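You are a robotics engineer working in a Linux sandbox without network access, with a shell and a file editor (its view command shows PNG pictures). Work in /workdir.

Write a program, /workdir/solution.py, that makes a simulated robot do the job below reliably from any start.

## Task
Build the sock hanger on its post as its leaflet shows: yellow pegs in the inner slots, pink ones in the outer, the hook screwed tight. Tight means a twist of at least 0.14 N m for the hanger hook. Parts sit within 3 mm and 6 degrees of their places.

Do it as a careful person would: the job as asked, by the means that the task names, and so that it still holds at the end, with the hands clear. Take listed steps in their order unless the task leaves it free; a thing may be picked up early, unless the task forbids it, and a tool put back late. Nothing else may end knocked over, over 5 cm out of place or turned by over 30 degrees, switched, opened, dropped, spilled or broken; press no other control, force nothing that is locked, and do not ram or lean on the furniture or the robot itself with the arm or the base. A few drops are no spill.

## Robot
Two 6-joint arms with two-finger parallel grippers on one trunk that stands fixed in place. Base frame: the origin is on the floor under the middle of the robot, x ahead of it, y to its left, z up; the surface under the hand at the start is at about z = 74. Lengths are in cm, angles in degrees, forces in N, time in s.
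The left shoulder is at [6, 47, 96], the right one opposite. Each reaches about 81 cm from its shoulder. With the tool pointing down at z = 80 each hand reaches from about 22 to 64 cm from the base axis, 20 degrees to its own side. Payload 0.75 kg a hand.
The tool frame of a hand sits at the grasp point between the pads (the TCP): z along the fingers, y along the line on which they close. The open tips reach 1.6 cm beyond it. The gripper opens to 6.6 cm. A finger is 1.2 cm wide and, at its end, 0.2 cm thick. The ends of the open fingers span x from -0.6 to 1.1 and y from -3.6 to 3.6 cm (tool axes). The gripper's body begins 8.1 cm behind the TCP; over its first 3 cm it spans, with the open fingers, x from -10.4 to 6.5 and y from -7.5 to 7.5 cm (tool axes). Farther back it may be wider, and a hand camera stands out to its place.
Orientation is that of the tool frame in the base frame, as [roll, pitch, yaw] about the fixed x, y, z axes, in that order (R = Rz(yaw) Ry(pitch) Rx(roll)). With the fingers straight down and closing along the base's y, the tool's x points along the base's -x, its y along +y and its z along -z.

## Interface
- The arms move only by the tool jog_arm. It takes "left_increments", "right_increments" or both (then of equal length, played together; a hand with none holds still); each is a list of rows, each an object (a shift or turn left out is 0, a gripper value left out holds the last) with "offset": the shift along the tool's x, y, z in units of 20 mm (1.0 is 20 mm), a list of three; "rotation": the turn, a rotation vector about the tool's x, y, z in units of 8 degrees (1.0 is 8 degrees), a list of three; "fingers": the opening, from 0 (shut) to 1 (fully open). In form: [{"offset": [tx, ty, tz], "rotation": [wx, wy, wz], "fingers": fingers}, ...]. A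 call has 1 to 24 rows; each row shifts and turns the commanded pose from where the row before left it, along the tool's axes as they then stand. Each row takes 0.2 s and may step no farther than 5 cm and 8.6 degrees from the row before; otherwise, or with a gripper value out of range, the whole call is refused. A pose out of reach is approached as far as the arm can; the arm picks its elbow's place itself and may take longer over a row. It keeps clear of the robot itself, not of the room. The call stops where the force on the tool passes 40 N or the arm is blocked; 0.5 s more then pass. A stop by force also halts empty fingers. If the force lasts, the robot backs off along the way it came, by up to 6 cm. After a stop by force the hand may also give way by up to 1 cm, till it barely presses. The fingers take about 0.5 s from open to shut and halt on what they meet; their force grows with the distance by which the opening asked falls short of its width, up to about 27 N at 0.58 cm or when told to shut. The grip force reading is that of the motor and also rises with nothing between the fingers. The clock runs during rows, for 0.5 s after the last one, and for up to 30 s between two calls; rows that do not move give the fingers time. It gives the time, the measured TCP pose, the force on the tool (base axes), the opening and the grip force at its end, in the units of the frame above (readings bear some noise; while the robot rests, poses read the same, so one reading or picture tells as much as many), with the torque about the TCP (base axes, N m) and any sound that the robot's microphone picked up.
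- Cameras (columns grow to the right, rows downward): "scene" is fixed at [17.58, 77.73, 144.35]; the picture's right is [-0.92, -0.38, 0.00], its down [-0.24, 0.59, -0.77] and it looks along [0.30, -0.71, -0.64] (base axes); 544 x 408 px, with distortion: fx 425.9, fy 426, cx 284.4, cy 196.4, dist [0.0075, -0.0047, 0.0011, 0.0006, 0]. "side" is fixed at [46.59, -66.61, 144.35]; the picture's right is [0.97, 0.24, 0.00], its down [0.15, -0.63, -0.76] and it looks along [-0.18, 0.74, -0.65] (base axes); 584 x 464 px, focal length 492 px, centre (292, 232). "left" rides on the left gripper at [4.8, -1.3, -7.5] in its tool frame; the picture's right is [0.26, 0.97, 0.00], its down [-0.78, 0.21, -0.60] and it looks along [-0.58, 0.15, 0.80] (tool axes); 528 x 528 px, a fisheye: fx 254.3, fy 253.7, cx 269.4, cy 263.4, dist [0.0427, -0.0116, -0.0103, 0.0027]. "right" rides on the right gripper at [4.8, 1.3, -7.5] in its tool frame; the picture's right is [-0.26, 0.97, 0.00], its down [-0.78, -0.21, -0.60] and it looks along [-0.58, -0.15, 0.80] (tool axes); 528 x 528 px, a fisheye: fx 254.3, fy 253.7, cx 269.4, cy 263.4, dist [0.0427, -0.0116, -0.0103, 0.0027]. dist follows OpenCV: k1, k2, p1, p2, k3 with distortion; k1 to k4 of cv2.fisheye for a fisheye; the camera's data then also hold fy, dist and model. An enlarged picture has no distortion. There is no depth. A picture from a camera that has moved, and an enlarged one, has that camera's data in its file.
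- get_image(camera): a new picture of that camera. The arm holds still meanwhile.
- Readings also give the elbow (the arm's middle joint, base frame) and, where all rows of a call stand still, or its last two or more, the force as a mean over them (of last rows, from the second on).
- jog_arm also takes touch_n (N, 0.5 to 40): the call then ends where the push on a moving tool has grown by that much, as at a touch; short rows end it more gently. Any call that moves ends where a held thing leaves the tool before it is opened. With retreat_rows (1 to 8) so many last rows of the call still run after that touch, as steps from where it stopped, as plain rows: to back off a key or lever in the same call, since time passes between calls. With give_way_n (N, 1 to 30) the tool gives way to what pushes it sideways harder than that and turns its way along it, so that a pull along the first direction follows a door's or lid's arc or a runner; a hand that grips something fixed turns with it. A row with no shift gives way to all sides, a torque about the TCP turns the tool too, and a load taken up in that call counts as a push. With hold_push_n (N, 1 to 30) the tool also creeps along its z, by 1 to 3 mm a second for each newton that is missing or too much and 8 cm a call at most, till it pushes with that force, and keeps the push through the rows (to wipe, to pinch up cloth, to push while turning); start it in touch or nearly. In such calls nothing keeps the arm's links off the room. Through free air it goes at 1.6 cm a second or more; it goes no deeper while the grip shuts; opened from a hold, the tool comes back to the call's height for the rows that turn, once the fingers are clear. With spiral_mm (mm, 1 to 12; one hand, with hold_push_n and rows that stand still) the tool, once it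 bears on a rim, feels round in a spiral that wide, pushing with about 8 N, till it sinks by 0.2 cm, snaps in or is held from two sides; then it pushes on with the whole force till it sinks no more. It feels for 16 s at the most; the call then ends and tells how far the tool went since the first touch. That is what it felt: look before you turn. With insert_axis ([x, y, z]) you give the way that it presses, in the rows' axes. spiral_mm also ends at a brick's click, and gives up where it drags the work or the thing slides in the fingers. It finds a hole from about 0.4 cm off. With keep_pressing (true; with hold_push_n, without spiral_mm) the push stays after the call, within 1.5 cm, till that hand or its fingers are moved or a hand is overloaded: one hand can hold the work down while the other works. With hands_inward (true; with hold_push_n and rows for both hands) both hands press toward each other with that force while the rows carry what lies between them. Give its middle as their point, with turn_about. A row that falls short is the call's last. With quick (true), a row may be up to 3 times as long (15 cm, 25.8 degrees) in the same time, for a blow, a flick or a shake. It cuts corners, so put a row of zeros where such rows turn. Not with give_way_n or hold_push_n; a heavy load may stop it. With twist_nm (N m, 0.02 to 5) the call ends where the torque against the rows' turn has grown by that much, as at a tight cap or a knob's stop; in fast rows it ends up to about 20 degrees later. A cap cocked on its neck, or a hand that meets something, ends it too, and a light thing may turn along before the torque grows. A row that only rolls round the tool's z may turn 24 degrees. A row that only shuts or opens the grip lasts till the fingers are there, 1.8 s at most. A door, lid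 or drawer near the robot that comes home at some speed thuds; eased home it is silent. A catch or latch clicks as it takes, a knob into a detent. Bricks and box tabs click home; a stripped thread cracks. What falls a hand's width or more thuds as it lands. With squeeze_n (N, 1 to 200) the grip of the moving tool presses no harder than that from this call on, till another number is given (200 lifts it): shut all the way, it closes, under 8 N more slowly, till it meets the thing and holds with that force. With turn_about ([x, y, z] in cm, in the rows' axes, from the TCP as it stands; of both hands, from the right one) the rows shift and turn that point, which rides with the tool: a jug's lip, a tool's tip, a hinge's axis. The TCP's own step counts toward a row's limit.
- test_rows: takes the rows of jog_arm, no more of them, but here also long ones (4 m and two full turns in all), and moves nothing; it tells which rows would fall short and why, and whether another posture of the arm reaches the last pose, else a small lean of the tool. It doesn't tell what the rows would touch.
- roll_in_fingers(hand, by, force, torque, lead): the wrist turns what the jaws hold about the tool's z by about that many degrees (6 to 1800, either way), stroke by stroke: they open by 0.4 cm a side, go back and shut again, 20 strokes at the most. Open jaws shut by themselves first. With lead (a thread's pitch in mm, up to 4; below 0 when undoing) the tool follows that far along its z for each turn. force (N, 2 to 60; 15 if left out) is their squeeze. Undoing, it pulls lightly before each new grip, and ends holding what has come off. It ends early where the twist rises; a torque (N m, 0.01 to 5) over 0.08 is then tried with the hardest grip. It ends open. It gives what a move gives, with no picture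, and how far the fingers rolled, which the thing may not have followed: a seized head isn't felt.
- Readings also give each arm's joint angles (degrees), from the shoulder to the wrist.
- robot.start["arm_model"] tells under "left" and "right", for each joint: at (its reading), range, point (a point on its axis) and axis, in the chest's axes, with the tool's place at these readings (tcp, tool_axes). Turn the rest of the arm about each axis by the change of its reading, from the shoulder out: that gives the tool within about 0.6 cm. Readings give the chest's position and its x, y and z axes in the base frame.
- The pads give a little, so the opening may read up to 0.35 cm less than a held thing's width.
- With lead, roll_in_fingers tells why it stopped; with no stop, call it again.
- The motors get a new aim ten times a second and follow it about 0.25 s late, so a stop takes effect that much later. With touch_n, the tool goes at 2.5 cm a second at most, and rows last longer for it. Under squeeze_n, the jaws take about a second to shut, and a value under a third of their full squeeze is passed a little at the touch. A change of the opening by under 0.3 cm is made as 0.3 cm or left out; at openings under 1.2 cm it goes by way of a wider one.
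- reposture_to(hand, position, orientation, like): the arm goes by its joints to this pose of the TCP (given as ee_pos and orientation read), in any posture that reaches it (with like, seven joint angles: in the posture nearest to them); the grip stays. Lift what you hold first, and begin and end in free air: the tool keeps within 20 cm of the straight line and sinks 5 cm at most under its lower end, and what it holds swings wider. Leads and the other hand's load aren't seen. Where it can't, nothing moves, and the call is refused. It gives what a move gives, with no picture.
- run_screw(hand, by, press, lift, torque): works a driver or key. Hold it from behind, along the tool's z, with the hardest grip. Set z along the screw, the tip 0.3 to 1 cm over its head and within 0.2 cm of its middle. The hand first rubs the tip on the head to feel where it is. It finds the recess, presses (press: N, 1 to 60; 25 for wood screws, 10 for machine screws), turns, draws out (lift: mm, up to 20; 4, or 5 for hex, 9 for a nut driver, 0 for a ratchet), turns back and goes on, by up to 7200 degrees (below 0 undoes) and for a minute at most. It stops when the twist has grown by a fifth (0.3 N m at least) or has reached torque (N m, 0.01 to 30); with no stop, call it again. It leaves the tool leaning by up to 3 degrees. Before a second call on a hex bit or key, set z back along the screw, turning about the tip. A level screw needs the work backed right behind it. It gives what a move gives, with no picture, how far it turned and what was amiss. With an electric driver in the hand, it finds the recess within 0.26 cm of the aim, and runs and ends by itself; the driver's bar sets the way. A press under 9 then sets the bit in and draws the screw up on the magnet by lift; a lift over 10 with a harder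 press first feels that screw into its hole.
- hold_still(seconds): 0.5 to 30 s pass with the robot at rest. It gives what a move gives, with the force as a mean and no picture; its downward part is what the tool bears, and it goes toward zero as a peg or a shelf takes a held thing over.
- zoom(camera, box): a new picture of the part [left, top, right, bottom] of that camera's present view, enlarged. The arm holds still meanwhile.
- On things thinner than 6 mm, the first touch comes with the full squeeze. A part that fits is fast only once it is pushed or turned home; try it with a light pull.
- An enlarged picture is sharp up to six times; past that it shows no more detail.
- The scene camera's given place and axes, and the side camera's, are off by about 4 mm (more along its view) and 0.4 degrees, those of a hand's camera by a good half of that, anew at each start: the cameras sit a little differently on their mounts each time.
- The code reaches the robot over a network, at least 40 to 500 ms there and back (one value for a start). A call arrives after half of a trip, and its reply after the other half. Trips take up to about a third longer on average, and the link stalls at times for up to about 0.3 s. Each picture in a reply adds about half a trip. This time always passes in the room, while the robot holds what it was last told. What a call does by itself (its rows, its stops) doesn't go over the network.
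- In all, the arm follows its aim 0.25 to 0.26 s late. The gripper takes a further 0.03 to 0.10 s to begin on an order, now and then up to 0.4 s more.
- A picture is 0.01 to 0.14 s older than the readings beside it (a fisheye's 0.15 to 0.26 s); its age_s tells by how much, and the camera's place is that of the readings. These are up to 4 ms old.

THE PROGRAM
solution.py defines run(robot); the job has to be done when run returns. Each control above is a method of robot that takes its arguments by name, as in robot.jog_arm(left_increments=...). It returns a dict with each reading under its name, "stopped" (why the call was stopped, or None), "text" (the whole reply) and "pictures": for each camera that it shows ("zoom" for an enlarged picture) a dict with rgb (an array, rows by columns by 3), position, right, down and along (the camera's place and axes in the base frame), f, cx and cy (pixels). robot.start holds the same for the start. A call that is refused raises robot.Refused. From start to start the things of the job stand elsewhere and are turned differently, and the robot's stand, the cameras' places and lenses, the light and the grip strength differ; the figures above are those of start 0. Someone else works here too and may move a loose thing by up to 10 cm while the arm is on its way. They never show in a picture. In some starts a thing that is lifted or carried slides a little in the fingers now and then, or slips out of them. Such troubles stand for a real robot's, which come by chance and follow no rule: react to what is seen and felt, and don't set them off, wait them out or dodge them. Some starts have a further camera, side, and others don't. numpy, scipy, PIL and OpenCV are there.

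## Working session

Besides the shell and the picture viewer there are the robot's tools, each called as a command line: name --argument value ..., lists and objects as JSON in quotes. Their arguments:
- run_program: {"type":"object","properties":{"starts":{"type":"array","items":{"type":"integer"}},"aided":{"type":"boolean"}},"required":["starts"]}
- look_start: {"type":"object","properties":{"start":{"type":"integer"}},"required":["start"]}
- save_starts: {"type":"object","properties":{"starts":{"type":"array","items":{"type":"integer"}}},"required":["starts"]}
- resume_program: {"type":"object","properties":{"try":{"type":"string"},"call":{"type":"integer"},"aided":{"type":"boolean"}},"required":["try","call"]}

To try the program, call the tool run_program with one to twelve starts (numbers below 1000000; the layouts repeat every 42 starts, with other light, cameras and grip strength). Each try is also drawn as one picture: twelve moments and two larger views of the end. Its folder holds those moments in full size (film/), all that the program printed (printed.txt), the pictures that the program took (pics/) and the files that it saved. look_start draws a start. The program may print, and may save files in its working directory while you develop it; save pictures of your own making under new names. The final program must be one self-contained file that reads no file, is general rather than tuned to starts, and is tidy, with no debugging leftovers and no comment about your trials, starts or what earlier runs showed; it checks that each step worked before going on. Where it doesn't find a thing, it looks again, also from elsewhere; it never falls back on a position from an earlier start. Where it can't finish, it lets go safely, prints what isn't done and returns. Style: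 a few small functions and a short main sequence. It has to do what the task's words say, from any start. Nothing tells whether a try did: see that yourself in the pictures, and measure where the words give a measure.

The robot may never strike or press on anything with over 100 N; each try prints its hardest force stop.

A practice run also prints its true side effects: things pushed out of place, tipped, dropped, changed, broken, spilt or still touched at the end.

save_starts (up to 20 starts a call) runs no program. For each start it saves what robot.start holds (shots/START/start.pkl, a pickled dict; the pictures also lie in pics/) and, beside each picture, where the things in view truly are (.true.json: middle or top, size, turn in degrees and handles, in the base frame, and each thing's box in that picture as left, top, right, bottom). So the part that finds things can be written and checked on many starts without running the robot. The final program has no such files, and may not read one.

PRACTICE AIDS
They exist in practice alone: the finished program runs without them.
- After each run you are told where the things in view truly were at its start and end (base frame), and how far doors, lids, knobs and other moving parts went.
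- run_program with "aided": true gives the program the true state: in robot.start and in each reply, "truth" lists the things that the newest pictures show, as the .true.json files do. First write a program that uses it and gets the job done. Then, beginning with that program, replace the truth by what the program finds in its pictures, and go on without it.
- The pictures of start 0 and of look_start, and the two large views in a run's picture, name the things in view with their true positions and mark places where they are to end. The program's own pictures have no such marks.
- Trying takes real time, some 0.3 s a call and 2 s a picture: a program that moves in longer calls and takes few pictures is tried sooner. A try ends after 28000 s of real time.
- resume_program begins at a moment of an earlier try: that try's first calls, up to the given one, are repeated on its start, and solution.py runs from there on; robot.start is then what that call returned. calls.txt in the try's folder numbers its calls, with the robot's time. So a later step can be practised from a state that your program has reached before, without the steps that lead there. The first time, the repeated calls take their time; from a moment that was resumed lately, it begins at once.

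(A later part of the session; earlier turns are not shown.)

```bash
cd /workdir && cat src/70_finding.py src/75_survey.py src/78_fitting.py
```

```text
# ---------------------------------------------------------------- finding and measuring things

BY_TIPS, CLEAR_AHEAD = unit(np.array([[-0.3, 0, 1], [-0.05, 0, 1]]))  # a hand camera's lines of sight, in tool axes
GOOD, SURE = 0.55, 0.66  # the least match of a fit that is believed, where the part was expected and where it wasn't
LYING, STANDING = (1.5, 10), ((1.5, 1.5, 0.2), (0.5, 0.5, 15))  # how far off a first guess may be
IN_FINGERS = (0.5, 0.15, 0.5), (1, 4, 1)  # and how far a held part may have slid, in tool axes
ASKEW = (0.5, 0.3, 0.5), (12, 6, 8)  # if it isn't held by flat faces


def ball(point, radius):
    return point + radius * np.vstack([np.eye(3), -np.eye(3)])


def viewpoints(scene, hand, point, distance, sight=BY_TIPS):
    """Free postures in which a hand's camera sees a point from above, the best first."""
    outward = point - hand.shoulder
    heading = np.degrees(np.arctan2(outward[1], outward[0]))
    yaw, tilt, roll = box(range(-60, 61, 20), range(-10, 61, 10), range(-90, 91, 30)).T[..., None]
    poses = shift(point) @ turn((heading + yaw) * Z) @ turn((180 - tilt) * Y) @ turn(roll * Z)
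    poses = poses @ shift(-hand.mount[:3, 3] - distance * sight)
    joints = hand.joints_for(poses)
    costs = strain(joints) + 6 * (1 + (poses[:, :3, :3] @ sight)[:, 2]) + (abs(yaw + roll) + abs(yaw))[:, 0] / 200
    things = scene.things()
    return (joints[k] for k in np.argsort(costs) if costs[k] < 4 and scene.room(hand, joints[k], 3, things) >= 3)


def screen(scene, hand, view, but):
    """Tell a view what may hide the part that is looked for."""
    other = scene.other(hand)
    bodies = [(fingers(round(hand.opening, 1)), view.pose @ inv(hand.mount)), (RAIL, view.pose @ inv(hand.mount))]
    bodies += gripper(other.pose, other.opening)[:2]
    bodies += [(part.shape, part.pose) for part in [scene.hub] + scene.parts if part is not but]
    bodies += [(POST, scene.board), (RACKS, shift(-0.7 * Z) @ scene.board)]
    view.screens = [(solids, inv(view.pose) @ pose, 0.06 if solids is bodies[0][0] else 0.0) for solids, pose in bodies
                    if view.sees(apply(inv(view.pose) @ pose, solids.rim))]


def overhead(view, height, area):
    """Points 0.25 cm apart at this height within area (x range, y range), their pixels, and which are in plain view."""
    x, y = np.meshgrid(*[np.arange(*span, 0.25) for span in area])
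    points = np.dstack([x, y, np.full_like(x, height)])
    local = apply(inv(view.pose), points)
    pixels = view.project(local)
    return points, pixels, (view.inside(pixels) & (local[..., 2] > 1) & (sample(view.hidden, pixels) == 0)).astype(float)


def blobs(view, shape, height, area):
    """The middles of the patches of a part's colour, the largest first."""
    points, pixels, clear = overhead(view, height, area)
    shown = cv2.blur(sample(view.mask(shape.colour), pixels) * clear, (3, 3))
    _, labels, stats, _ = cv2.connectedComponentsWithStats((shown > 0.5).astype(np.uint8))
    return [points[labels == k].mean(0) for k in np.argsort(-stats[:, 4]) if k and stats[k, 4] > 6 * shape.size]


def bars(view, shape, height, area):
    """The middles of white bars that stand out from what is beside them, the plainest first."""
    points, pixels, clear = overhead(view, height, area)
    layers = np.dstack([sample(np.log(view.image[..., 2]), pixels), sample(view.mask(shape.colour), pixels), clear])
    scores = 0
    for way in ring(1, 0, 36)[:18, :2]:
        kernel = cv2.line(np.zeros((61, 61)), *(30 + np.outer((-27, 27), way)).round().astype(int), 1, 2)
        sums = cv2.filter2D(layers * clear[..., None], -1, kernel / kernel.sum(), borderType=cv2.BORDER_CONSTANT)
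        beside = np.array([np.roll(sums, (side * way * [1, -1]).round().astype(int), (0, 1)) for side in (-10, 10)])
        steps = sums[..., 0] / (sums[..., 2] + 1e-6) * beside[..., 2] - beside[..., 0]
        scores = np.maximum(scores, (0.7 * steps.min(0) + 0.3 * steps.max(0)) * sums[..., 1] * (sums[..., 2] > 0.75))
    peaks = (scores > 0.22) & (scores == cv2.dilate(scores, np.ones((15, 15))))
    return points[peaks][np.argsort(-scores[peaks])]


def best(fits):
    return max(fits, key=lambda found: found.match)


def search(view, shape, groups, reach, count=10, slack=LYING):
    """Fits, in the camera's frame, from the likeliest of each group of guesses in the base frame."""
    starts = sorted((match_outlines(view, shape, inv(view.pose) @ poses, reach) for poses in groups), key=lambda s: -s[0])
    return [best(fit(view, shape, pose, slack, span) for span in (12, 32)) for _, pose in starts[:count]]


def polish(scene, view, shape, found, slack, rounds):
    """Try again from poses that would look much the same."""
    for _ in range(rounds if found.share else 0):
        step = scene.random.multivariate_normal(np.zeros(6), inv(found.info)) * scene.random.uniform(0.5, 2)
        found = best([found, fit(view, shape, nudge(found.pose, shape.middle, step), slack, 12)])
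    return found


def see_hub(hand, view, guess, reach):
    view.screens = [(fingers(round(hand.opening, 1)), inv(hand.mount), 0.3)]
    return best(search(view, HUB, [[guess @ turn(yaw * Z)] for yaw in (0, -18, 18, -36, 36)], reach))


def find_hub(scene):
    for hand, y in itertools.product(scene.hands, (0, 15, -15)):
        scene.travel(hand, next(viewpoints(scene, hand, np.array([45, y, 84.5]), 30)))
        for middle in blobs(hand.look(), HUB, 84.0, ((25, 68), (-35, 35)))[:3]:
            view = hand.look(ball(middle, 7))
            found = see_hub(hand, view, shift(middle) @ turn(-45 * Z), 3)
            pose = view.pose @ found.pose
            if found.match > GOOD and angle(pose[:3, 2], Z) < 12 and abs(pose[2, 3] - 84.5) < 4:
                scene.hub.pose = level(pose)
                return
        scene.park(hand)
    raise Trouble('the hub is not to be seen')


def level(pose):
    """The hub's pose set upright, with the socket on its x axis pointing ahead and to the right."""
    return shift(pose[:3, 3]) @ turn((np.degrees(np.arctan2(pose[1, 0], pose[0, 0])) % 90 - 90) * Z)


def hub_sightings(scene, hand):
    """Look at the hub from unlike postures, and at the fingers: they show where the camera sits on the hand."""
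    postures = np.array(list(itertools.islice(viewpoints(scene, hand, scene.hub.pose[:3, 3], 21), 120)))
    chosen = [postures[0]]
    while len(chosen) < 6:
        apart = norm((postures[:, None] - chosen) * [1, 1, 1, 1, 1, 0.4], axis=2).min(1)
        chosen.append(postures[apart.argmax()])
    sightings, mounts, open_fingers = [], [], fingers(round(hand.opening, 1))
    for joints in chosen[:1] + sorted(chosen[1:], key=lambda joints: joints[5]):
        scene.travel(hand, joints)
        tips = apply(hand.pose, box([-1.2, 1.8], [-4.6, 4.6], [1.6]))
        view = hand.look(np.vstack([tips, ball(scene.hub.pose[:3, 3], 6.5)]))
        mounts += [fit(view, open_fingers, inv(hand.given_mount) @ shift(off), (0.4, 0.1), 24)
                   for off in scene.random.normal(0, 0.2, (6, 3))]
        found = see_hub(hand, view, scene.hub.pose, 4)
        if found.match > GOOD and found.share > 0.6 and gap(view.pose @ found.pose, scene.hub.pose)[1] < 20:
            sightings.append((view.reading, found.pose))
    if len(sightings) < 3 or best(mounts).match < GOOD:
        raise Trouble(f"the {hand.name} camera doesn't make out the hub or its fingers")
    hand.mount = shift(inv(best(mounts).pose)[:3, 3] - hand.given_mount[:3, 3]) @ hand.given_mount
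    scene.park(hand)
    return sightings


def calibrate(scene):
    """Find the joint offsets with which both hands see the hub in one place."""
    sightings = [hub_sightings(scene, hand) for hand in scene.hands]

    def hub_at(values):
        return shift(values[12:15]) @ scene.hub.pose @ turn(values[15] * Z)

    def misses(values):
        found = [values[:12] / np.tile([0.8, 0.8, 1.0, 3, 3, 3], 2)]
        for hand, seen, offsets in zip(scene.hands, sightings, values[:12].reshape(2, 6)):
            for reading, pose in seen:
                miss = inv(hub_at(values)) @ hand.pose_at(reading + offsets) @ hand.mount @ pose
                found += [miss[:3, 3] / 0.15, rotvec(miss) / 0.6]
        return np.concatenate(found)

    values = least_squares(misses, np.zeros(16), loss='soft_l1').x
    scene.hub.pose = hub_at(values)
    for hand, offsets in zip(scene.hands, values[:12].reshape(2, 6)):
        hand.target, hand.offsets = hand.target + offsets - hand.offsets, offsets
        hand.update(hand.reply)


def stands(shape, pose):
    return shape is not ARM and angle(pose[:3, 2], Z) < 25


def locate(scene, hand, view, part, reach, least=GOOD):
    """Where a view shows a part that is expected within reach of its known pose; None if it doesn't."""
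    screen(scene, hand, view, part)
    shape, guess, slack, axes, pivot = part.shape, inv(view.pose) @ part.pose, (0.5, part.play), np.eye(3), part.shape.middle
    turns = np.vstack([0 * Z, scene.random.normal(0, 6, (24, 3))])
    if part is hand.held:
        guess, slack, axes = inv(hand.grasp.pose @ hand.mount), hand.grasp.slack, hand.grasp.pose[:3, :3]
        pivot = apply(hand.grasp.pose, TIP)
        turns = np.vstack([np.linspace(-48, 48, 25)[:, None] * axis for axis in (axes[:, 1], axes[:, 2], part.pose[2, :3])])
    elif stands(shape, part.pose) and part.pose[2, 3] < scene.board[2, 3] - 1:
        shape = HEADS.get(shape, shape)
    fits = [fit(view, shape, guess, slack, span, axes) for span in (6, 12, 24)]
    for span in (8, 12, 24) * 4:
        step = np.concatenate([axes @ scene.random.normal(0, 0.6 * np.array(s), 3) for s in slack])
        start = nudge(best(fits).pose if span == 8 else guess, pivot, step)
        fits.append(fit(view, shape, guess, slack, span, axes, start))
    if best(fits).match < least + 0.05 and not part.seated:
        guesses = np.array([nudge(view.pose @ guess, pivot, np.r_[0, 0, 0, t]) for t in turns])
        fits += search(view, shape, guesses[:, None], reach, 6, LYING if shape is part.shape else STANDING)
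    found = best(fits)
    return view.pose @ found.pose if found.match > least and found.share > 0.15 else None


def upside_down(view, pose):
    """Whether a view shows that an arm's tenon is on the other side than this pose has it."""
    def tenon(found):
        scan = EdgeScan(view, TENON, found.pose, 5)
        return (scan.hits(found.pose) - 0.42).sum() if scan.share else 0

    def evidence(guess):
        fits = [fit(view, ARM, nudge(guess, 0.5 * Z, np.r_[0, 0, 0, roll * X]), span=span)
                for roll in range(-18, 19, 6) for span in (8, 16)]
        return max(tenon(found) for found in fits if found.match > best(fits).match - 0.05)

    return evidence(inv(view.pose) @ pose @ FLIP) > evidence(inv(view.pose) @ pose) + 12


def around(part, reach):
    return np.vstack([ball(corner, reach) for corner in apply(part.pose, box(*zip(part.shape.low, part.shape.high)))])
# ---------------------------------------------------------------- looking for loose parts

NEEDED = {ARM: 4, HOOK: 1, **dict.fromkeys(PEGS.values(), 4)}
AREA = np.array([[-28, 31], [-60, 60]])  # what is searched, in the board's frame
EDGE = -22  # no part lies nearer than this, or it would fall off the table
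SPOTS = box((-13, 0, 13), range(-45, 46, 15), [BOARD_TOP])  # where to look, in the board's frame


def swept(yaws, tilt, roll):
    return turn(np.array(yaws)[:, None] * Z) @ turn(tilt * Y) @ turn(roll)


def lying_turns(shape):
    """The ways a part may lie, in groups."""
    if shape is ARM:
        return [swept(np.arange(first, first + 180, 7.5), tilt, roll * X)
                for first in (0, 180) for tilt in (-8, 8) for roll in range(0, 360, 90)]
    if shape is HOOK:
        return [swept(range(0, 360, 12), tilt, roll * Z) for roll in range(0, 360, 30) for tilt in (89, 103)]
    return [swept(range(0, 360, 12), tilt, roll * Z) for tilt, roll in ((93, 0), (93, 90), (180, 0))]


def along(eye, spot, height):
    """The point at this height on the line from an eye through a spot."""
    return eye + (spot - eye) * (height - eye[2]) / (spot[2] - eye[2])


def identify(scene, view, shape, spot):
    """The pose of the part that a view shows at a patch of its colour, if it is one."""
    def fits(shown, groups, floor, count, slack):
        heights = [scene.board[2, 3] + floor - apply(turns[0], shown.extent - shown.middle)[:, 2].min() for turns in groups]
        groups = [shift(along(view.pose[:3, 3], spot, height)) @ turns @ shift(-shown.middle)
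                  for turns, height in zip(groups, heights)]
        return [polish(scene, view, shown, found, slack, int(100 * max(0, found.match - 0.5)))
                for found in search(view, shown, groups, 4, count, slack)]

    def rests(found):
        corners = apply(inv(scene.board) @ view.pose @ found.pose, shape.extent)
        return -1.6 < GROUND.distance(corners).min() < 3.0 and corners[:, 0].mean() > EDGE

    found = [f for f in fits(shape, lying_turns(shape), BOARD_TOP, 8, LYING) if not stands(shape, view.pose @ f.pose)]
    if shape is not ARM:
        found += fits(HEADS.get(shape, shape), [swept([yaw], 0, 0 * Z) for yaw in range(0, 360, 24)],
                      BOARD_TOP if shape is HOOK else RACK_TOP, 3, STANDING)
    found = [f for f in found if f.match > SURE and f.share > (0.8 if shape is ARM else 0.25) and rests(f)]
    if found:
        pose = view.pose @ max(found, key=lambda f: f.match ** 2 * match_outlines(view, shape, [f.pose], 0)[0]).pose
        return pose @ FLIP if shape is ARM and upside_down(view, pose) else pose


def new_part(scene, shape, pose):
    """A part set on what bears it: an arm on a face, a peg that stands in a rack, a hook that stands on its disc."""
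    part = Part(shape, pose)
    roll = (np.degrees(np.arctan2(pose[2, 1], pose[2, 2])) + 45) % 90 - 45
    if shape is ARM and abs(roll) < 20:
        part.pose, part.play = nudge(pose, 0.5 * Z, np.r_[0, 0, 0, -roll * X]), np.array([1.5, 4, 4])
    if stands(shape, pose):
        part.pose, part.play = frame(pose[:3, 3], pose[:3, 1], Z), 1.0
        if shape is not HOOK:
            part.pose[2, 3] = scene.board[2, 3] + RACK_TOP
    sunk = GROUND.distance(apply(inv(scene.board) @ part.pose, shape.extent)).min()
    part.pose = shift(max(-sunk, 0) * Z) @ part.pose
    return part


def missing(scene):
    return [shape for shape, count in NEEDED.items() for _ in range(count - sum(part.shape is shape for part in scene.parts))]


def look_around(scene, hand):
    """Note the missing parts that a hand's camera shows from where it is."""
    def may_be_new(spot):
        beyond = eye + 1.1 * (spot - eye)
        return norm((spot - eye)[:2]) < 27 and spot[0] > scene.board[0, 3] + EDGE and not any(
            part.shape.cut(apply(inv(part.pose), beyond[None]), apply(inv(part.pose), eye), 0.4)
            for part in scene.parts if part.shape is shape)

    view = hand.look()
    eye = view.pose[:3, 3]
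    screen(scene, hand, view, None)
    for shape in dict.fromkeys(missing(scene)):
        spots = (bars if shape is ARM else blobs)(view, shape, scene.board[2, 3] + BOARD_TOP + 1.2, AREA + scene.board[:2, 3:])
        for spot in itertools.islice(filter(may_be_new, spots), missing(scene).count(shape) + 1):
            close = hand.look(ball(spot, shape.size + 3.5))
            screen(scene, hand, close, None)
            pose = identify(scene, close, shape, spot)
            if pose is not None and all(norm(apply(pose - part.pose, shape.middle)) > 0.9
                                        for part in scene.parts if part.shape is shape):
                scene.parts.append(new_part(scene, shape, pose))
            if shape not in missing(scene):
                break


def survey(scene):
    """Look over the board, first where there are hints, till no part is missing."""
    near, scene.hints = scene.hints or [scene.board[:3, 3] + BOARD_TOP * Z], []
    spots = apply(scene.board, SPOTS + scene.random.normal(0, [2, 2, 0], SPOTS.shape))
    for spot in [*near, *spots[np.argsort(norm(spots - near[0], axis=1))]]:
        if not missing(scene):
            break
        hand = min(scene.hands, key=lambda hand: norm(hand.shoulder - spot))
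        joints = next(viewpoints(scene, hand, spot, 30, CLEAR_AHEAD), None)
        if joints is not None:
            scene.park(scene.other(hand))
            hand.set_fingers(1.0)
            scene.travel(hand, joints)
            look_around(scene, hand)
# ---------------------------------------------------------------- fitting a held part into its hole


class Mate:
    """How a part goes in: how deep, how deep the hand takes it, how far it dips and tilts to find the hole,
    and the corners that may lead, each with the way to its walls."""

    def __init__(self, depth, carry, dip, tilt, entries):
        self.depth, self.carry, self.dip, self.tilt, self.entries = depth, carry, dip, np.array([*tilt, 0]), entries


HUB_PLAY = 2.4  # degrees that the hub can turn on its post, either way
MATES = {ARM: Mate(2.0, 2.0, 1.0, (13, 9), [([2.1, 0, -2] + way * [0.8, 0.5, 0], way) for way in box((-1, 1), (-1, 1), [0])]),
         HOOK: Mate(1.4, 0.9, 0.6, (-14, -14), [(0.45 * way, -way) for way in (X, -X, Y, -Y)]),
         **dict.fromkeys(PEGS.values(), Mate(5.8, 2.4, 0.8, (13, 0), [(0.5 * way - 5.8 * Z, way) for way in (Y, -Y)]))}


def check_grip(scene, hand):
    """See how the held part sits in the fingers. Gives whether it was made out."""
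    view = hand.look(around(hand.held, 1))
    pose = locate(scene, hand, view, hand.held, 1.5)
    if pose is not None:
        hand.grasp.pose, hand.grasp.seen = inv(pose) @ view.pose @ inv(hand.mount), True
        hand.update(hand.reply)
    return pose is not None


class Fitting:
    """A part's way to its seat on a target. Its lowest corner leads; toward points to the walls that it is drawn to."""

    def __init__(self, scene, hand, target, seat, cost, mate, entry):
        self.scene, self.hand, self.target, self.seat, self.goal = scene, hand, target, seat, target.pose @ seat
        self.mate, (self.corner, self.toward), self.cost = mate, entry, cost + scene.random.uniform(0, 0.2)
        self.level = None  # the goal's height before the part touched it
        home = self.pose(0, 0, -mate.carry)
        self.stations = [(home, 0.3, True, 0.2), (self.pose(1, 0, -0.5), 0, False, 0.5),
                         (self.pose(1, 0, 2), 1.5, False, 1.0), (home, BACK, True, 0.5)]

    def pose(self, lean, aside, height):
        """The part's pose with the corner so far past its walls and so high over the rim."""
        tilt = turn(lean * np.cross(Z, self.toward) * self.mate.tilt)
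        return self.goal @ shift(self.corner + aside * self.toward + (self.mate.depth + height) * Z) @ tilt @ shift(-self.corner)

    def tool(self, lean, aside, height):
        return self.pose(lean, aside, height) @ self.hand.grasp.pose

    def waiting(self):
        return self.tool(1, 0, 2) @ shift(-1.5 * Z)

    def see_target(self):
        view = self.hand.look(around(self.target, 1))
        pose = locate(self.scene, self.hand, view, self.target, 1.0)
        if pose is not None:
            self.goal = pose @ self.seat
            self.scene.shift_seated(self.target, pose)
        return pose is not None

    def look(self):
        """Gives how far the corner is past its walls, its height over the rim, and how far that is pressed down."""
        check_grip(self.scene, self.hand)
        self.see_target()
        off = apply(inv(self.goal) @ self.hand.held.pose, self.corner) - self.corner
        sunk = max(0, (self.level or 0) - self.goal[2, 3])
        self.goal = shift(sunk * Z) @ self.goal
        return (off * self.toward)[self.toward != 0], off[2] - self.mate.depth, sunk

    def enter(self):
        """Dip the corner into the hole, draw it to the walls and set the part upright. Gives whether it is in."""
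        hand, dip, self.level = self.hand, self.mate.dip, None
        for _ in range(4):
            hand.line_to(self.tool(1, -0.35, 0.7), 0.7)
            hand.settle(0.15, 1)
            if abs(self.look()[0] + 0.35).max() < 0.22:
                break
        self.level = self.goal[2, 3]
        hand.line_to(self.tool(1, -0.35, -dip), 0.3, still=0)
        aside = np.full(3, 0.2)
        for _ in range(3):
            hand.line_to(self.tool(1, aside, -dip), 0.2)
            past, height, sunk = self.look()
            if past.max() > 0.2 and height > -0.15:
                return False
            if sunk < 0.2 and height < -0.45 or past.min() > (-0.13 if sunk < 0.2 else 0):
                break
            aside[self.toward != 0] = np.where(past < -0.13, aside[self.toward != 0] + 0.25, 0.25)
        hand.line_to(self.tool(0, 0.08, -dip - 0.7), 0.12)
        return self.look()[1] < -0.5

    def push(self):
        """Take the part in as far as the hand has to. Gives whether it is in."""
        carry, whole = self.mate.carry, self.mate.carry == self.mate.depth
        for beyond in (0.6, 1.2, 1.8) if whole else (0, 0.4, 0.8):
            self.hand.line_to(self.tool(0, 0, -carry - beyond), 0.4)
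            height = self.look()[1]
            if not (0.2 if whole else 0.6) - carry < height < -0.4 * carry:
                break
        return height < -0.5 * carry

    def straighten(self):
        """A peg may have turned its arm in the socket: swing the arm to both ends of the hub's play, then to the middle."""
        hand = self.hand
        for aim in (-HUB_PLAY, HUB_PLAY, 0):
            for _ in range(4):
                seen = self.see_target()
                off = aim - rotvec(inv(self.target.pose @ self.seat) @ self.goal)[2]
                if not seen or off * np.sign(aim or off) < 0.6:
                    break
                hub = self.scene.hub.pose
                hand.line_to(hub @ turn(np.clip(off, -5, 5) * Z) @ inv(hub) @ hand.pose_at(hand.target), 0.3)

    def inspect(self, part):
        """How high the part that was let go stands over its seat; None if it isn't to be seen there."""
        scene, hand = self.scene, self.hand
        others = itertools.islice(viewpoints(scene, hand, apply(self.goal, self.corner * [1, 1, 0]), 20), 0, 40, 20)
        for joints in itertools.chain([None], others):
            if joints is not None:
                scene.travel(hand, joints)
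            self.see_target()
            view = hand.look(around(part, 1.5))
            screen(scene, hand, view, part)
            goal = inv(view.pose) @ self.goal
            found = best(fit(view, part.shape, goal @ shift(height * Z), ((0.2, 0.2, 0.5), 3), span)
                         for height in np.arange(0, self.mate.depth - 0.5, 0.3) for span in (8, 16, 24))
            if found.match > GOOD:
                return (apply(inv(goal) @ found.pose, self.corner) - self.corner)[2]
```

```bash
cd /workdir && cat src/80_planning.py src/85_skills.py src/90_job.py
```

```text
# ---------------------------------------------------------------- choosing grasps and hands

SPARES = (1.6, 0), (0.9, 2)  # how much wider than a part the fingers come to it, with the risk of that
BACK = 5.0  # and from how far
SKEWS = (22, 1.2), (-22, 1.2), (42, 2.4), (-42, 2.4)  # turns of the fingers across a part, with the width that they add
APART = 0.7  # the least room between the two grippers
HANDOVER = 3.0  # the cost of passing a part to the other hand
MEETINGS = (shift(box((-11, -3), range(-20, 21, 10), (8, 14, 20)))[:, None]
            @ turn(Rotation.random(500, random_state=0).as_rotvec(degrees=True))).reshape(-1, 4, 4)


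class Grasp:
    """The tool's pose in a part's frame and the opening to come with.

    risk: how poorly it holds; awkward: how ill it suits fitting the part; slack: how far the part may shift."""
    seen = False

    def __init__(self, pose, lean, width, opening, risk, awkward, slack):
        self.pose, self.lean, self.width, self.opening = pose, lean, width, opening
        self.risk, self.awkward, self.slack = risk, awkward, slack

    def bodies(self, back=0.0):
        return gripper(self.pose @ shift(-back * Z), self.opening)

    def keeps_off(self, other):
        """Whether this grasp can be made and undone while the other holds."""
        holding = gripper(other.pose, other.width)
        return clearance(gripper(self.pose, self.width) + self.bodies() + self.bodies(2.5), holding, APART) >= APART


def pinches(step, middle, closing, up, half, width, risk, awkward=NEVER, slack=IN_FINGERS):
    """Grasps about a middle, coming down against up; deep ones, and ones whose tips stay within half below it."""
    for lean, side, (spare, tight) in itertools.product(np.arange(-90, 91, step), (1, -1), SPARES):
        sin, cos = np.sin(np.radians(lean)), np.cos(np.radians(lean))
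        along = sin * np.cross(up, closing) - cos * up
        deep = 0.9 - 0.5 * abs(sin)
        shallow = max((half - 0.2 - 0.5 * abs(sin)) / max(cos, 0.01), -0.1)
        for depth in [deep, shallow] if shallow < deep - 0.2 else [min(deep, shallow)]:
            pose = frame(middle + depth * along, side * closing, along) @ shift(-TIP)
            yield Grasp(pose, lean, width, width + spare, risk + tight + deep - depth, awkward + (lean / 60) ** 2, slack)


def arm_faces():
    """Across the bar, on its flats, on the tenon; and, for arms that lie far off, rolled or turned askew."""
    for side in (1, -1):
        for x, awkward in ((2.6, 0), (3.4, 1)):
            yield x * X + 0.5 * Z, Y, side * Z, 0.5, 2.2, 0, awkward if side > 0 else NEVER
        for x, risk in ((5.4, 0), (10.5, 0), (13.2, 0.3), (14.3, 1)):
            yield x * X + 0.5 * Z, Y, side * Z, 0.5, 2.2, risk
            yield x * X + 0.5 * Z, Z, side * Y, 1.1, 1.0, risk
        yield 2.1 * X - 1.2 * Z, X, unit(side * Y - Z), 0.8, 1.6, 1.5
        for x, (skew, half, width) in itertools.product((2.1, 4, 10.5, 14.3), ((22, 0.9, 2.3), (45, 0.9, 2.3), (68, 0.5, 1.4))):
            for skewed in turn(skew * np.array([X, -X])):
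                yield x * X + 0.5 * Z, apply(skewed, Y), apply(skewed, side * Z), half, width, 7, NEVER, ASKEW
        for x, (skew, extra) in itertools.product((3.4, 13.2), SKEWS):
            for closing, up, half, width in ((Y, side * Z, 0.5, 2.2), (Z, side * Y, 1.1, 1.0)):
                yield x * X + 0.5 * Z, apply(turn(skew * up), closing), up, half, width + extra, 6 + extra, NEVER, ASKEW


def hook_faces():
    """On the ring, the nut, the stem and the disc's rim."""
    yield 9.7 * Z, Y, Z, 1.2, 0.76, 0, 0
    for out in ring(1, 0, 12):
        yield 2.2 * out + 0.3 * Z, Z, out, 1.1, 0.6, 0.5
        if out[1] >= 0 > -out[0] - 0.9:
            yield 1.7 * Z, out, Z, 1.0, 2.7, 0, 0.5
            yield 4.0 * Z, out, Z, 1.1, 0.76, 1.5, NEVER, ASKEW


def peg_faces():
    """On the head and on the body; and askew, for pegs that lie under the hanger."""
    for closing, up, head, body in ((Y, X, 1.4, 1.0), (X, Y, 2.2, 1.5)):
        yield 0.6 * Z, closing, Z, 0.45, head, 0, 0
        yield -2.35 * Z, closing, Z, 0.7, body, 0, 1
        yield -4.3 * Z, closing, Z, 0.7, body, 0.2
        for side, z, (skew, extra) in itertools.product((up, -up), (-1.7, -4.0), SKEWS):
            yield z * Z, apply(turn(skew * up), closing), side, 1.4 - body / 2, body + extra, 6 + extra, NEVER, ASKEW


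@functools.cache
def grasps(shape):
    found = [grasp for face in {ARM: arm_faces, HOOK: hook_faces}.get(shape, peg_faces)()
             for grasp in pinches(7.5 if shape in PEGS.values() and len(face) < 8 else 15, *face)
             if clearance(grasp.bodies() + grasp.bodies(2.5), [(shape, np.eye(4))], 0.15) >= 0.15]
    for grasp in found:
        slant = angle(apply(grasp.pose, CAMERA) - shape.low[2] * Z, Z)
        grasp.awkward += 3 * soft(slant, 60, 85) + (shape is not ARM) * 4 * soft(slant, 18, 5)
    return found


class Lifting:
    """A part's way from where it lies. stations: (its pose, how far back the tool is, fingers open, least room)."""
    cost = 0

    def __init__(self, part):
        self.height = 7.5 if part.shape in PEGS.values() and part.pose[2, 2] > 0.9 else 4.0
        self.stations = [(part.pose, 0.3, False, 0.2), (part.pose, 0.3, True, 0.2), (part.pose, 1.5, True, 0.35),
                         (part.pose, BACK, True, 0.5)]
        self.stations += [(shift(height * Z) @ part.pose, 0, False, 0.35) for height in np.arange(self.height, 1, -2)]


def easiest(scene, hand, part, choice, ways):
    """(cost, way) for each grasp of a choice that can go one of the ways; far worse ones than the best are left out."""
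    tools = np.array([grasp.pose @ shift(-0.5 * Z * (grasp is hand.grasp)) for grasp in choice])
    joints = hand.joints_for(np.array([[pose @ tools @ shift(-back * Z) for pose, back, *_ in way.stations] for way in ways]))
    swing = np.ptp(joints, axis=1).max(-1)
    costs = strain(joints).max(1) + np.where(swing > 170, NEVER, 5 * soft(swing, 50, 150)) + [[way.cost] for way in ways]
    costs += [grasp.risk if isinstance(ways[0], Lifting) else grasp.awkward for grasp in choice]
    things, found, limit = scene.things([part]), {}, NEVER
    for k, n in zip(*np.unravel_index(np.argsort(costs, None), costs.shape)):
        cost, grasp = costs[k, n], choice[n]
        if cost >= limit:
            break
        for posture, (*_, wide, least) in zip(joints[k, :, n], ways[k].stations):
            if cost < NEVER and grasp not in found:
                room = clearance(hand.bodies(posture, grasp.opening if wide else grasp.width), things, 2 * least + 0.2)
                cost += NEVER if room < least else soft(room, 2 * least + 0.2, least)
        if cost < NEVER and grasp not in found:
            found[grasp], limit = (cost, ways[k]), min(limit, cost + 2 * HANDOVER)
    return found


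def meeting(scene, part, given, taken):
    """The giver's joint angles where a part can pass from one (hand, grasp) to another; None if there are none."""
    (giver, first), (taker, second) = given, taken
    if not (first.keeps_off(second) and second.keeps_off(first)):
        return None
    poses = scene.board @ MEETINGS @ shift(-part.shape.middle)
    for hand, grasp in (given, taken):
        poses = poses[strain(hand.joints_for(poses @ grasp.pose)) < 0.35]
    if not len(poses):
        return None
    joints = np.array([[hand.joints_for(poses @ grasp.pose @ shift(-back * Z)) for back in (0, BACK)]
                       for hand, grasp in (given, taken)])
    costs = (strain(joints).sum((0, 1)) + np.ptp(joints, axis=1).max((0, 2)) / 40 + poses[:, 2, 3] / 20
             + (abs(joints[..., 3]) / 200 + abs(joints[..., 5]) / 400).sum((0, 1)) / 2)
    things = scene.things([part])
    for k in np.argsort(costs)[:40]:
        (gives, gone), (takes, coming) = [[hand.bodies(posture, grasp.opening) for posture in postures]
                                          for (hand, grasp), postures in zip((given, taken), joints[:, :, k])]
        if (costs[k] < NEVER and clearance(gives[3:], takes[3:], 3) >= 3
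                and clearance([(part.shape, poses[k])] + gives + gone + takes + coming, things, 3) >= 3):
            return joints[0, 0, k]


def plan(scene, parts, places):
    """The cheapest chain of (hand, grasp) that takes one of these parts to one of the places: (part, chain, fitting).

    Near arms come first, since seated ones would cover them."""
    shape, starts, ends = parts[0].shape, [], {}
    for hand in scene.hands:
        choice = grasps(shape) + [hand.grasp] * (hand.held in parts)
        ways = [Fitting(scene, hand, *place, MATES[shape], entry) for place in places for entry in MATES[shape].entries]
        fitted = easiest(scene, hand, parts[0], [grasp for grasp in choice if grasp.awkward < NEVER], ways)
        ends.update({(hand, grasp): end for grasp, end in fitted.items()})
        for part in parts:
            far = (shape is ARM) * norm(apply(part.pose, shape.middle) - scene.hub.pose[:3, 3])
            picks = {hand.grasp: (0, None)} if hand.held is part else {}
            if not any(holder.held for holder in scene.hands):
                suited = [grasp for grasp in choice if grasp.slack is not ASKEW or not stands(shape, part.pose)]
                picks = easiest(scene, hand, part, suited, [Lifting(part)])
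            starts += [(cost + far, part, [(hand, grasp)]) for grasp, (cost, _) in picks.items()]
    relays = [(hand, grasp) for hand in scene.hands for grasp in grasps(shape) if grasp.risk < 0.5 and grasp.lean % 45 == 0]
    holds = [*ends, *(relays[k] for k in scene.random.permutation(len(relays))[:200])]
    least = {hand: min((cost for cost, way in ends.values() if way.hand is hand), default=NEVER) for hand in scene.hands}
    queue, reached, order = [], set(), itertools.count()

    def offer(cost, part, chain):
        hand = chain[-1][0]
        passing = HANDOVER + min(least[scene.other(hand)], HANDOVER + least[hand])
        for rest, way in ((passing, None), ends.get(chain[-1], (NEVER, None))):
            if rest < NEVER:
                heapq.heappush(queue, (cost + rest, next(order), cost, part, chain, way))

    for start in starts:
        offer(*start)
    while queue:
        *_, cost, part, chain, way = heapq.heappop(queue)
        if (way or chain[-1] not in reached) and (len(chain) == 1 or meeting(scene, part, *chain[-2:]) is not None):
            if way:
                return part, chain, way
            reached.add(chain[-1])
            for hand, grasp in holds:
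                if hand is not chain[-1][0] and (hand, grasp) not in reached and grasp is not hand.grasp:
                    offer(cost + HANDOVER + grasp.risk, part, chain + [(hand, grasp)])
# ---------------------------------------------------------------- taking, passing, placing and screwing

EMPTY = 0.35  # fingers that shut closer than this hold nothing
FORK = 3.0  # the opening with which the fingers turn the hook by its ring
TIGHT = 0.4  # N m as the wrist reads it, which leaves room for its friction
FREE_SPOTS = box(range(-11, 13, 4), range(-36, 37, 4), [BOARD_TOP])  # to put a part down, in the board's frame


def sight(scene, hand, part, reach, least):
    """Look at a part that is about to be taken. Gives whether it was made out."""
    giver, view, expected = scene.other(hand), hand.look(around(part, reach)), part.pose
    pose = locate(scene, hand, view, part, reach, least)
    if pose is None:
        return False
    part.pose = pose
    if part.shape is ARM and upside_down(view, pose):
        part.pose = pose @ FLIP
        if giver.held:
            giver.grasp.pose, giver.grasp.awkward = FLIP @ giver.grasp.pose, NEVER
    if gap(part.pose, expected)[1] > 20 or norm(apply(part.pose - expected, part.shape.middle)) > 2:
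        raise Trouble(f'the {NAMES[part.shape]} lies otherwise than was thought')
    return True


def take(scene, hand, part, grasp):
    """Shut the fingers on a part that lies somewhere or is in the other hand."""
    grasp.risk += 1.5
    hand.set_fingers(grasp.opening)
    scene.travel(hand, hand.joints_for(part.pose @ grasp.pose @ shift(-BACK * Z)))
    if not sight(scene, hand, part, 1.5, GOOD if scene.other(hand).held else SURE):
        scene.forget(part)
        raise Trouble(f"the {NAMES[part.shape]} isn't where it was")
    for back in (1.5, 0):
        if clearance(gripper(part.pose @ grasp.pose, grasp.opening)[1:], scene.things([part]), 0.1) <= 0:
            raise Trouble(f'there is no room to take the {NAMES[part.shape]} this way')
        hand.line_to(part.pose @ grasp.pose @ shift(-back * Z))
        hand.settle(0.2)
        if hand.miss() > 0.9:
            hand.line_to(hand.pose @ shift(-BACK * Z))
            raise Trouble(f'the {hand.name} hand meets something')
        if back:
            sight(scene, hand, part, 0.6, GOOD)
    hand.set_fingers(0)
    hand.held, hand.grasp = part, copy.copy(grasp)
    if hand.opening < EMPTY or grasp.slack is not ASKEW and abs(hand.opening + 0.1 - grasp.width) > 0.55:
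        release(hand)
        scene.forget(part)
        raise Trouble(f'the fingers missed the {NAMES[part.shape]}')
    if hand.opening > grasp.width - 0.05:
        hand.grasp.slack = ASKEW
    grasp.risk, part.play = grasp.risk - 1.5, Part.play


def release(hand):
    hand.follow([hand.joints], still=0)
    hand.set_fingers(hand.grasp.opening)
    hand.held = None
    with contextlib.suppress(Trouble):
        hand.line_to(hand.pose @ shift(-BACK * Z))


def pick_up(scene, part, hand, grasp):
    scene.park(scene.other(hand))
    height = Lifting(part).height
    take(scene, hand, part, grasp)
    hand.line_to(shift(height * Z) @ hand.pose_at(hand.target))
    check_grip(scene, hand)


def hand_over(scene, part, given, taken):
    (giver, _), (taker, grasp) = given, taken
    scene.park(taker)
    scene.travel(giver, meeting(scene, part, given, taken))
    check_grip(scene, giver)
    take(scene, taker, part, grasp)
    release(giver)
    scene.park(giver)
    taker.update(giver.reply)
    check_grip(scene, taker)


def resting_tool(scene, hand, turned):
    """The tool's pose, turned like this but for its heading, with the held part on a free spot; None if there is none."""
    part = hand.held
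    corners = np.vstack([apply(turned @ inv(hand.grasp.pose), part.shape.extent), apply(turned, ball(TIP, 1.0))])
    spots = apply(scene.board, FREE_SPOTS[norm(FREE_SPOTS[:, :2], axis=1) > 20])
    tools = (shift(spots)[:, None] @ turn(np.arange(0, 360, 20)[:, None] * Z)
             @ shift(-np.r_[corners[:, :2].mean(0), corners[:, 2].min()]) @ turned).reshape(-1, 4, 4)
    costs = sum(strain(hand.joints_for(shift(height * Z) @ tools @ shift(-back * Z))) for height, back in ((3, 0), (0, BACK)))
    costs += norm(tools[:, :2, 3] - hand.pose[:2, 3], axis=1) / 20
    things = scene.things()
    return next((tools[k] for k in np.argsort(costs) if costs[k] < NEVER
                 and scene.room(hand, hand.joints_for(tools[k]), 3, things[1:]) >= 3
                 and clearance(gripper(tools[k], hand.grasp.opening) + gripper(tools[k] @ shift(-BACK * Z), hand.grasp.opening),
                               things, 0.5) >= 0.5), None)


def put_down(scene, hand):
    """Set the held part on a free spot of the board; the hook on its disc, if that can be."""
    part = hand.held
    turns = [hand.grasp.pose] * (part.shape is HOOK) + [turn(tilt * Y) for tilt in (180, 150)]
    tool = next((tool for turned in turns if (tool := resting_tool(scene, hand, turned)) is not None), None)
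    if tool is None:
        raise Trouble(f'there is no room to put the {NAMES[part.shape]} down')
    scene.park(scene.other(hand))
    scene.travel(hand, hand.joints_for(shift(3 * Z) @ tool))
    hand.line_to(shift(-0.5 * Z) @ tool, 0.5, touch_n=25)
    release(hand)
    scene.forget(part)


def insert(scene, fitting):
    hand, part, target = fitting.hand, fitting.hand.held, fitting.target
    scene.park(scene.other(hand))
    scene.travel(hand, hand.joints_for(fitting.waiting()))
    check_grip(scene, hand)
    if not hand.grasp.seen:
        raise Trouble(f"the {NAMES[part.shape]} isn't made out in the fingers")
    fitting.see_target()
    if not any(fitting.enter() and fitting.push() for _ in range(3)):
        hand.grasp.awkward += 2
        hand.line_to(fitting.waiting())
        raise Trouble(f"the {NAMES[part.shape]} doesn't go in")
    if part.shape is PEGS['pink']:
        fitting.straighten()
    release(hand)
    part.pose, part.seated, part.play = target.pose @ fitting.seat, True, 2.5
    height = fitting.inspect(part)
    if height is None:
        scene.forget(part)
        raise Trouble(f"the {NAMES[part.shape]} didn't stay in its place")
    if height > 1.0:
        part.pose, part.seated = part.pose @ shift(height * Z), False
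        raise Trouble(f'the {NAMES[part.shape]} stands too high')


def fork(hand, hook, tilt, roll, back=0.0):
    """The tool's poses astride the hook's ring, leaning away from the shoulder."""
    middle = apply(hook.pose, RING * Z)
    outward = middle - hand.shoulder
    return (shift(middle) @ turn(np.degrees(np.arctan2(outward[1], outward[0])) * Z) @ turn((180 - tilt) * Y)
            @ turn(np.multiply.outer(roll, Z)) @ shift((1.1 - back) * Z - TIP))


def stroke(scene, hand, hook, tilt):
    """Turn the hook by up to half a turn, with the fingers as a fork. Gives whether it is tight."""
    def roll_to(roll, limit):
        rolls = np.linspace(hand.target[5], roll, 2 + int(abs(roll - hand.target[5]) / 8))[1:]
        return hand.follow(hand.joints_for(fork(hand, hook, tilt, rolls)), twist_nm=limit)

    view = hand.look(around(hook, 1))
    for yaw in (0, 30, -30, 60, -60, 90, -90, 120, -120, 150, -150, 180):
        guess, hook.pose = hook.pose, hook.pose @ turn(yaw * Z)
        pose = locate(scene, hand, view, hook, 1.0, SURE)
        hook.pose = guess if pose is None else frame(pose[:3, 3], pose[:3, 1], Z)
        if pose is not None:
            break
    else:
        raise Trouble("the hook isn't to be seen on the hub")
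    across = inv(fork(hand, hook, tilt, 0))[:3, :3] @ hook.pose[:3, 1]
    first = (np.degrees(np.arctan2(-across[0], across[1])) + 165) % 180 - 165
    hand.follow([hand.joints_for(fork(hand, hook, tilt, first, 5.5))])
    hand.settle(0.15)
    hand.line_to(fork(hand, hook, tilt, first))
    hand.set_fingers(FORK)
    tight = False
    if roll_to(min(first + 225, 145), 0.15):
        for roll in hand.joints[5] + np.arange(3, 25, 3):
            roll_to(roll, 1.0)
            if tight := -hand.pose[:3, 2] @ hand.reply[hand.name + '_moment'] > TIGHT:
                break
    last = hand.joints[5] - 35
    for _ in range(4):
        if not roll_to(last, 1.0):
            break
    hand.set_fingers(FORK + 1.5)
    hand.line_to(fork(hand, hook, tilt, last, 5.5))
    hook.pose = hook.pose @ turn((first - last) * Z)
    return tight


def screw(scene, hook):
    def cost(choice):
        return strain(choice[0].joints_for(fork(choice[0], hook, choice[1], 0))) + choice[1] / 12

    hand, tilt = min(itertools.product(scene.hands, range(0, 45, 2)), key=cost)
    scene.park(scene.other(hand))
    hand.set_fingers(FORK + 1.5)
    scene.travel(hand, hand.joints_for(fork(hand, hook, tilt, 0, 5.5)))
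    hook.play = np.array([2.0, 2.0, 20.0])
    if not any(stroke(scene, hand, hook, tilt) for _ in range(16)):
        raise Trouble("the hook doesn't get tight")
# ---------------------------------------------------------------- the job

TRIES = 8


def seated(scene, shape):
    return [part for part in scene.parts if part.shape is shape and part.seated]


def free_places(scene, shape):
    """(target, seat, cost) of the places for a kind of part; far ones are to be filled first."""
    if shape is HOOK:
        return [(scene.hub, shift(ARM_TOP * Z) @ turn(yaw * Z), 0) for yaw in range(0, 360, 20)]
    if shape is ARM:
        places = [(scene.hub, turn(yaw * Z), 2.5 * (yaw > 90)) for yaw in range(0, 360, 90)]
    else:
        places = [(arm, shift([SLOTS[shape.colour], 0, ARM_TOP]) @ turn(yaw * Z), 4 * (gap(arm.pose, scene.hub.pose)[1] > 45))
                  for arm in seated(scene, ARM) for yaw in (0, 180)]
    return [(target, seat, cost) for target, seat, cost in places
            if all(norm(apply(target.pose @ seat - part.pose, shape.middle)) > 3 for part in seated(scene, shape))]


def choose(scene, shape, places):
    """The part to go on with, its chain of holds and its fitting."""
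    loose = [part for part in scene.parts if part.shape is shape and not part.seated]
    parts = [hand.held for hand in scene.hands if hand.held] or loose
    if found := parts and plan(scene, parts, places):
        return found
    for hand in scene.hands:
        if hand.held:
            put_down(scene, hand)
    for part in parts:
        scene.forget(part)
    raise Trouble(f'no {NAMES[shape]} can be brought to its place')


def recover(scene):
    """Note what the fingers have lost, put down what can't be made out in them, and look for all that is missing."""
    reply = scene.hands[0].robot.hold_still(seconds=0.5)
    for hand in scene.hands:
        hand.update(reply)
        if hand.held and hand.opening < EMPTY:
            part, hand.held = hand.held, None
            scene.forget(part)
    for hand in scene.hands:
        if hand.held:
            scene.park(scene.other(hand))
            scene.park(hand)
            if not check_grip(scene, hand):
                put_down(scene, hand)
    if not any(hand.held for hand in scene.hands):
        survey(scene)


def persist(scene, step, *args):
    """Do a step; after a trouble, take stock and begin it afresh."""
    for attempt in range(TRIES):
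        try:
            if attempt and scene.parts:
                recover(scene)
            return step(scene, *args)
        except Trouble:
            if attempt == TRIES - 1:
                raise


def bring(scene, shape, places):
    """Take a part of this kind through its chain of holds. Gives the fitting that it is then ready for."""
    for _ in range(7):
        part, chain, fitting = choose(scene, shape, places)
        if chain[0][0].held is not part:
            pick_up(scene, part, *chain[0])
        elif len(chain) > 1:
            hand_over(scene, part, *chain[:2])
        else:
            return fitting
    raise Trouble(f'the {NAMES[shape]} only goes from hand to hand')


def stand_hook(scene):
    """A hook that lies would roll away when the board is jogged."""
    if any(part.shape is HOOK and not stands(HOOK, part.pose) for part in scene.parts):
        spot = turn(45 * Z) @ shift([-11, -24, BOARD_TOP])
        put_down(scene, bring(scene, HOOK, [(scene.hub, spot @ turn(yaw * Z), 0) for yaw in range(0, 360, 20)]).hand)
        survey(scene)


def install(scene, shape):
    """Put one more part of a kind in its place; the hook is also screwed tight."""
    if len(seated(scene, shape)) < NEEDED[shape]:
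        insert(scene, bring(scene, shape, free_places(scene, shape)))
    if shape is HOOK:
        screw(scene, *seated(scene, HOOK))


def get_ready(scene):
    for hand in scene.hands[::-1]:
        scene.park(hand)
    find_hub(scene)
    calibrate(scene)


def find_parts(scene):
    scene.hints = list(apply(scene.board, np.array([[0, 25, BOARD_TOP], [-2, -27, BOARD_TOP]])))
    for _ in range(2):
        survey(scene)


def withdraw(scene):
    """Put down what is still held and take the hands clear."""
    for hand in scene.hands:
        with contextlib.suppress(Trouble):
            if hand.held:
                put_down(scene, hand)
        with contextlib.suppress(Trouble):
            scene.park(hand)


def run(robot):
    scene = Scene(robot)
    to_do = [shape for shape, count in NEEDED.items() for _ in range(count)]
    try:
        for step in (get_ready, find_parts, stand_hook):
            persist(scene, step)
        while to_do:
            persist(scene, install, to_do[0])
            to_do.pop(0)
    except (Trouble, robot.Refused) as trouble:
        print(f'Stopped because {trouble}. Not done:', ', '.join(NAMES[shape] for shape in to_do))
    withdraw(scene)
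```

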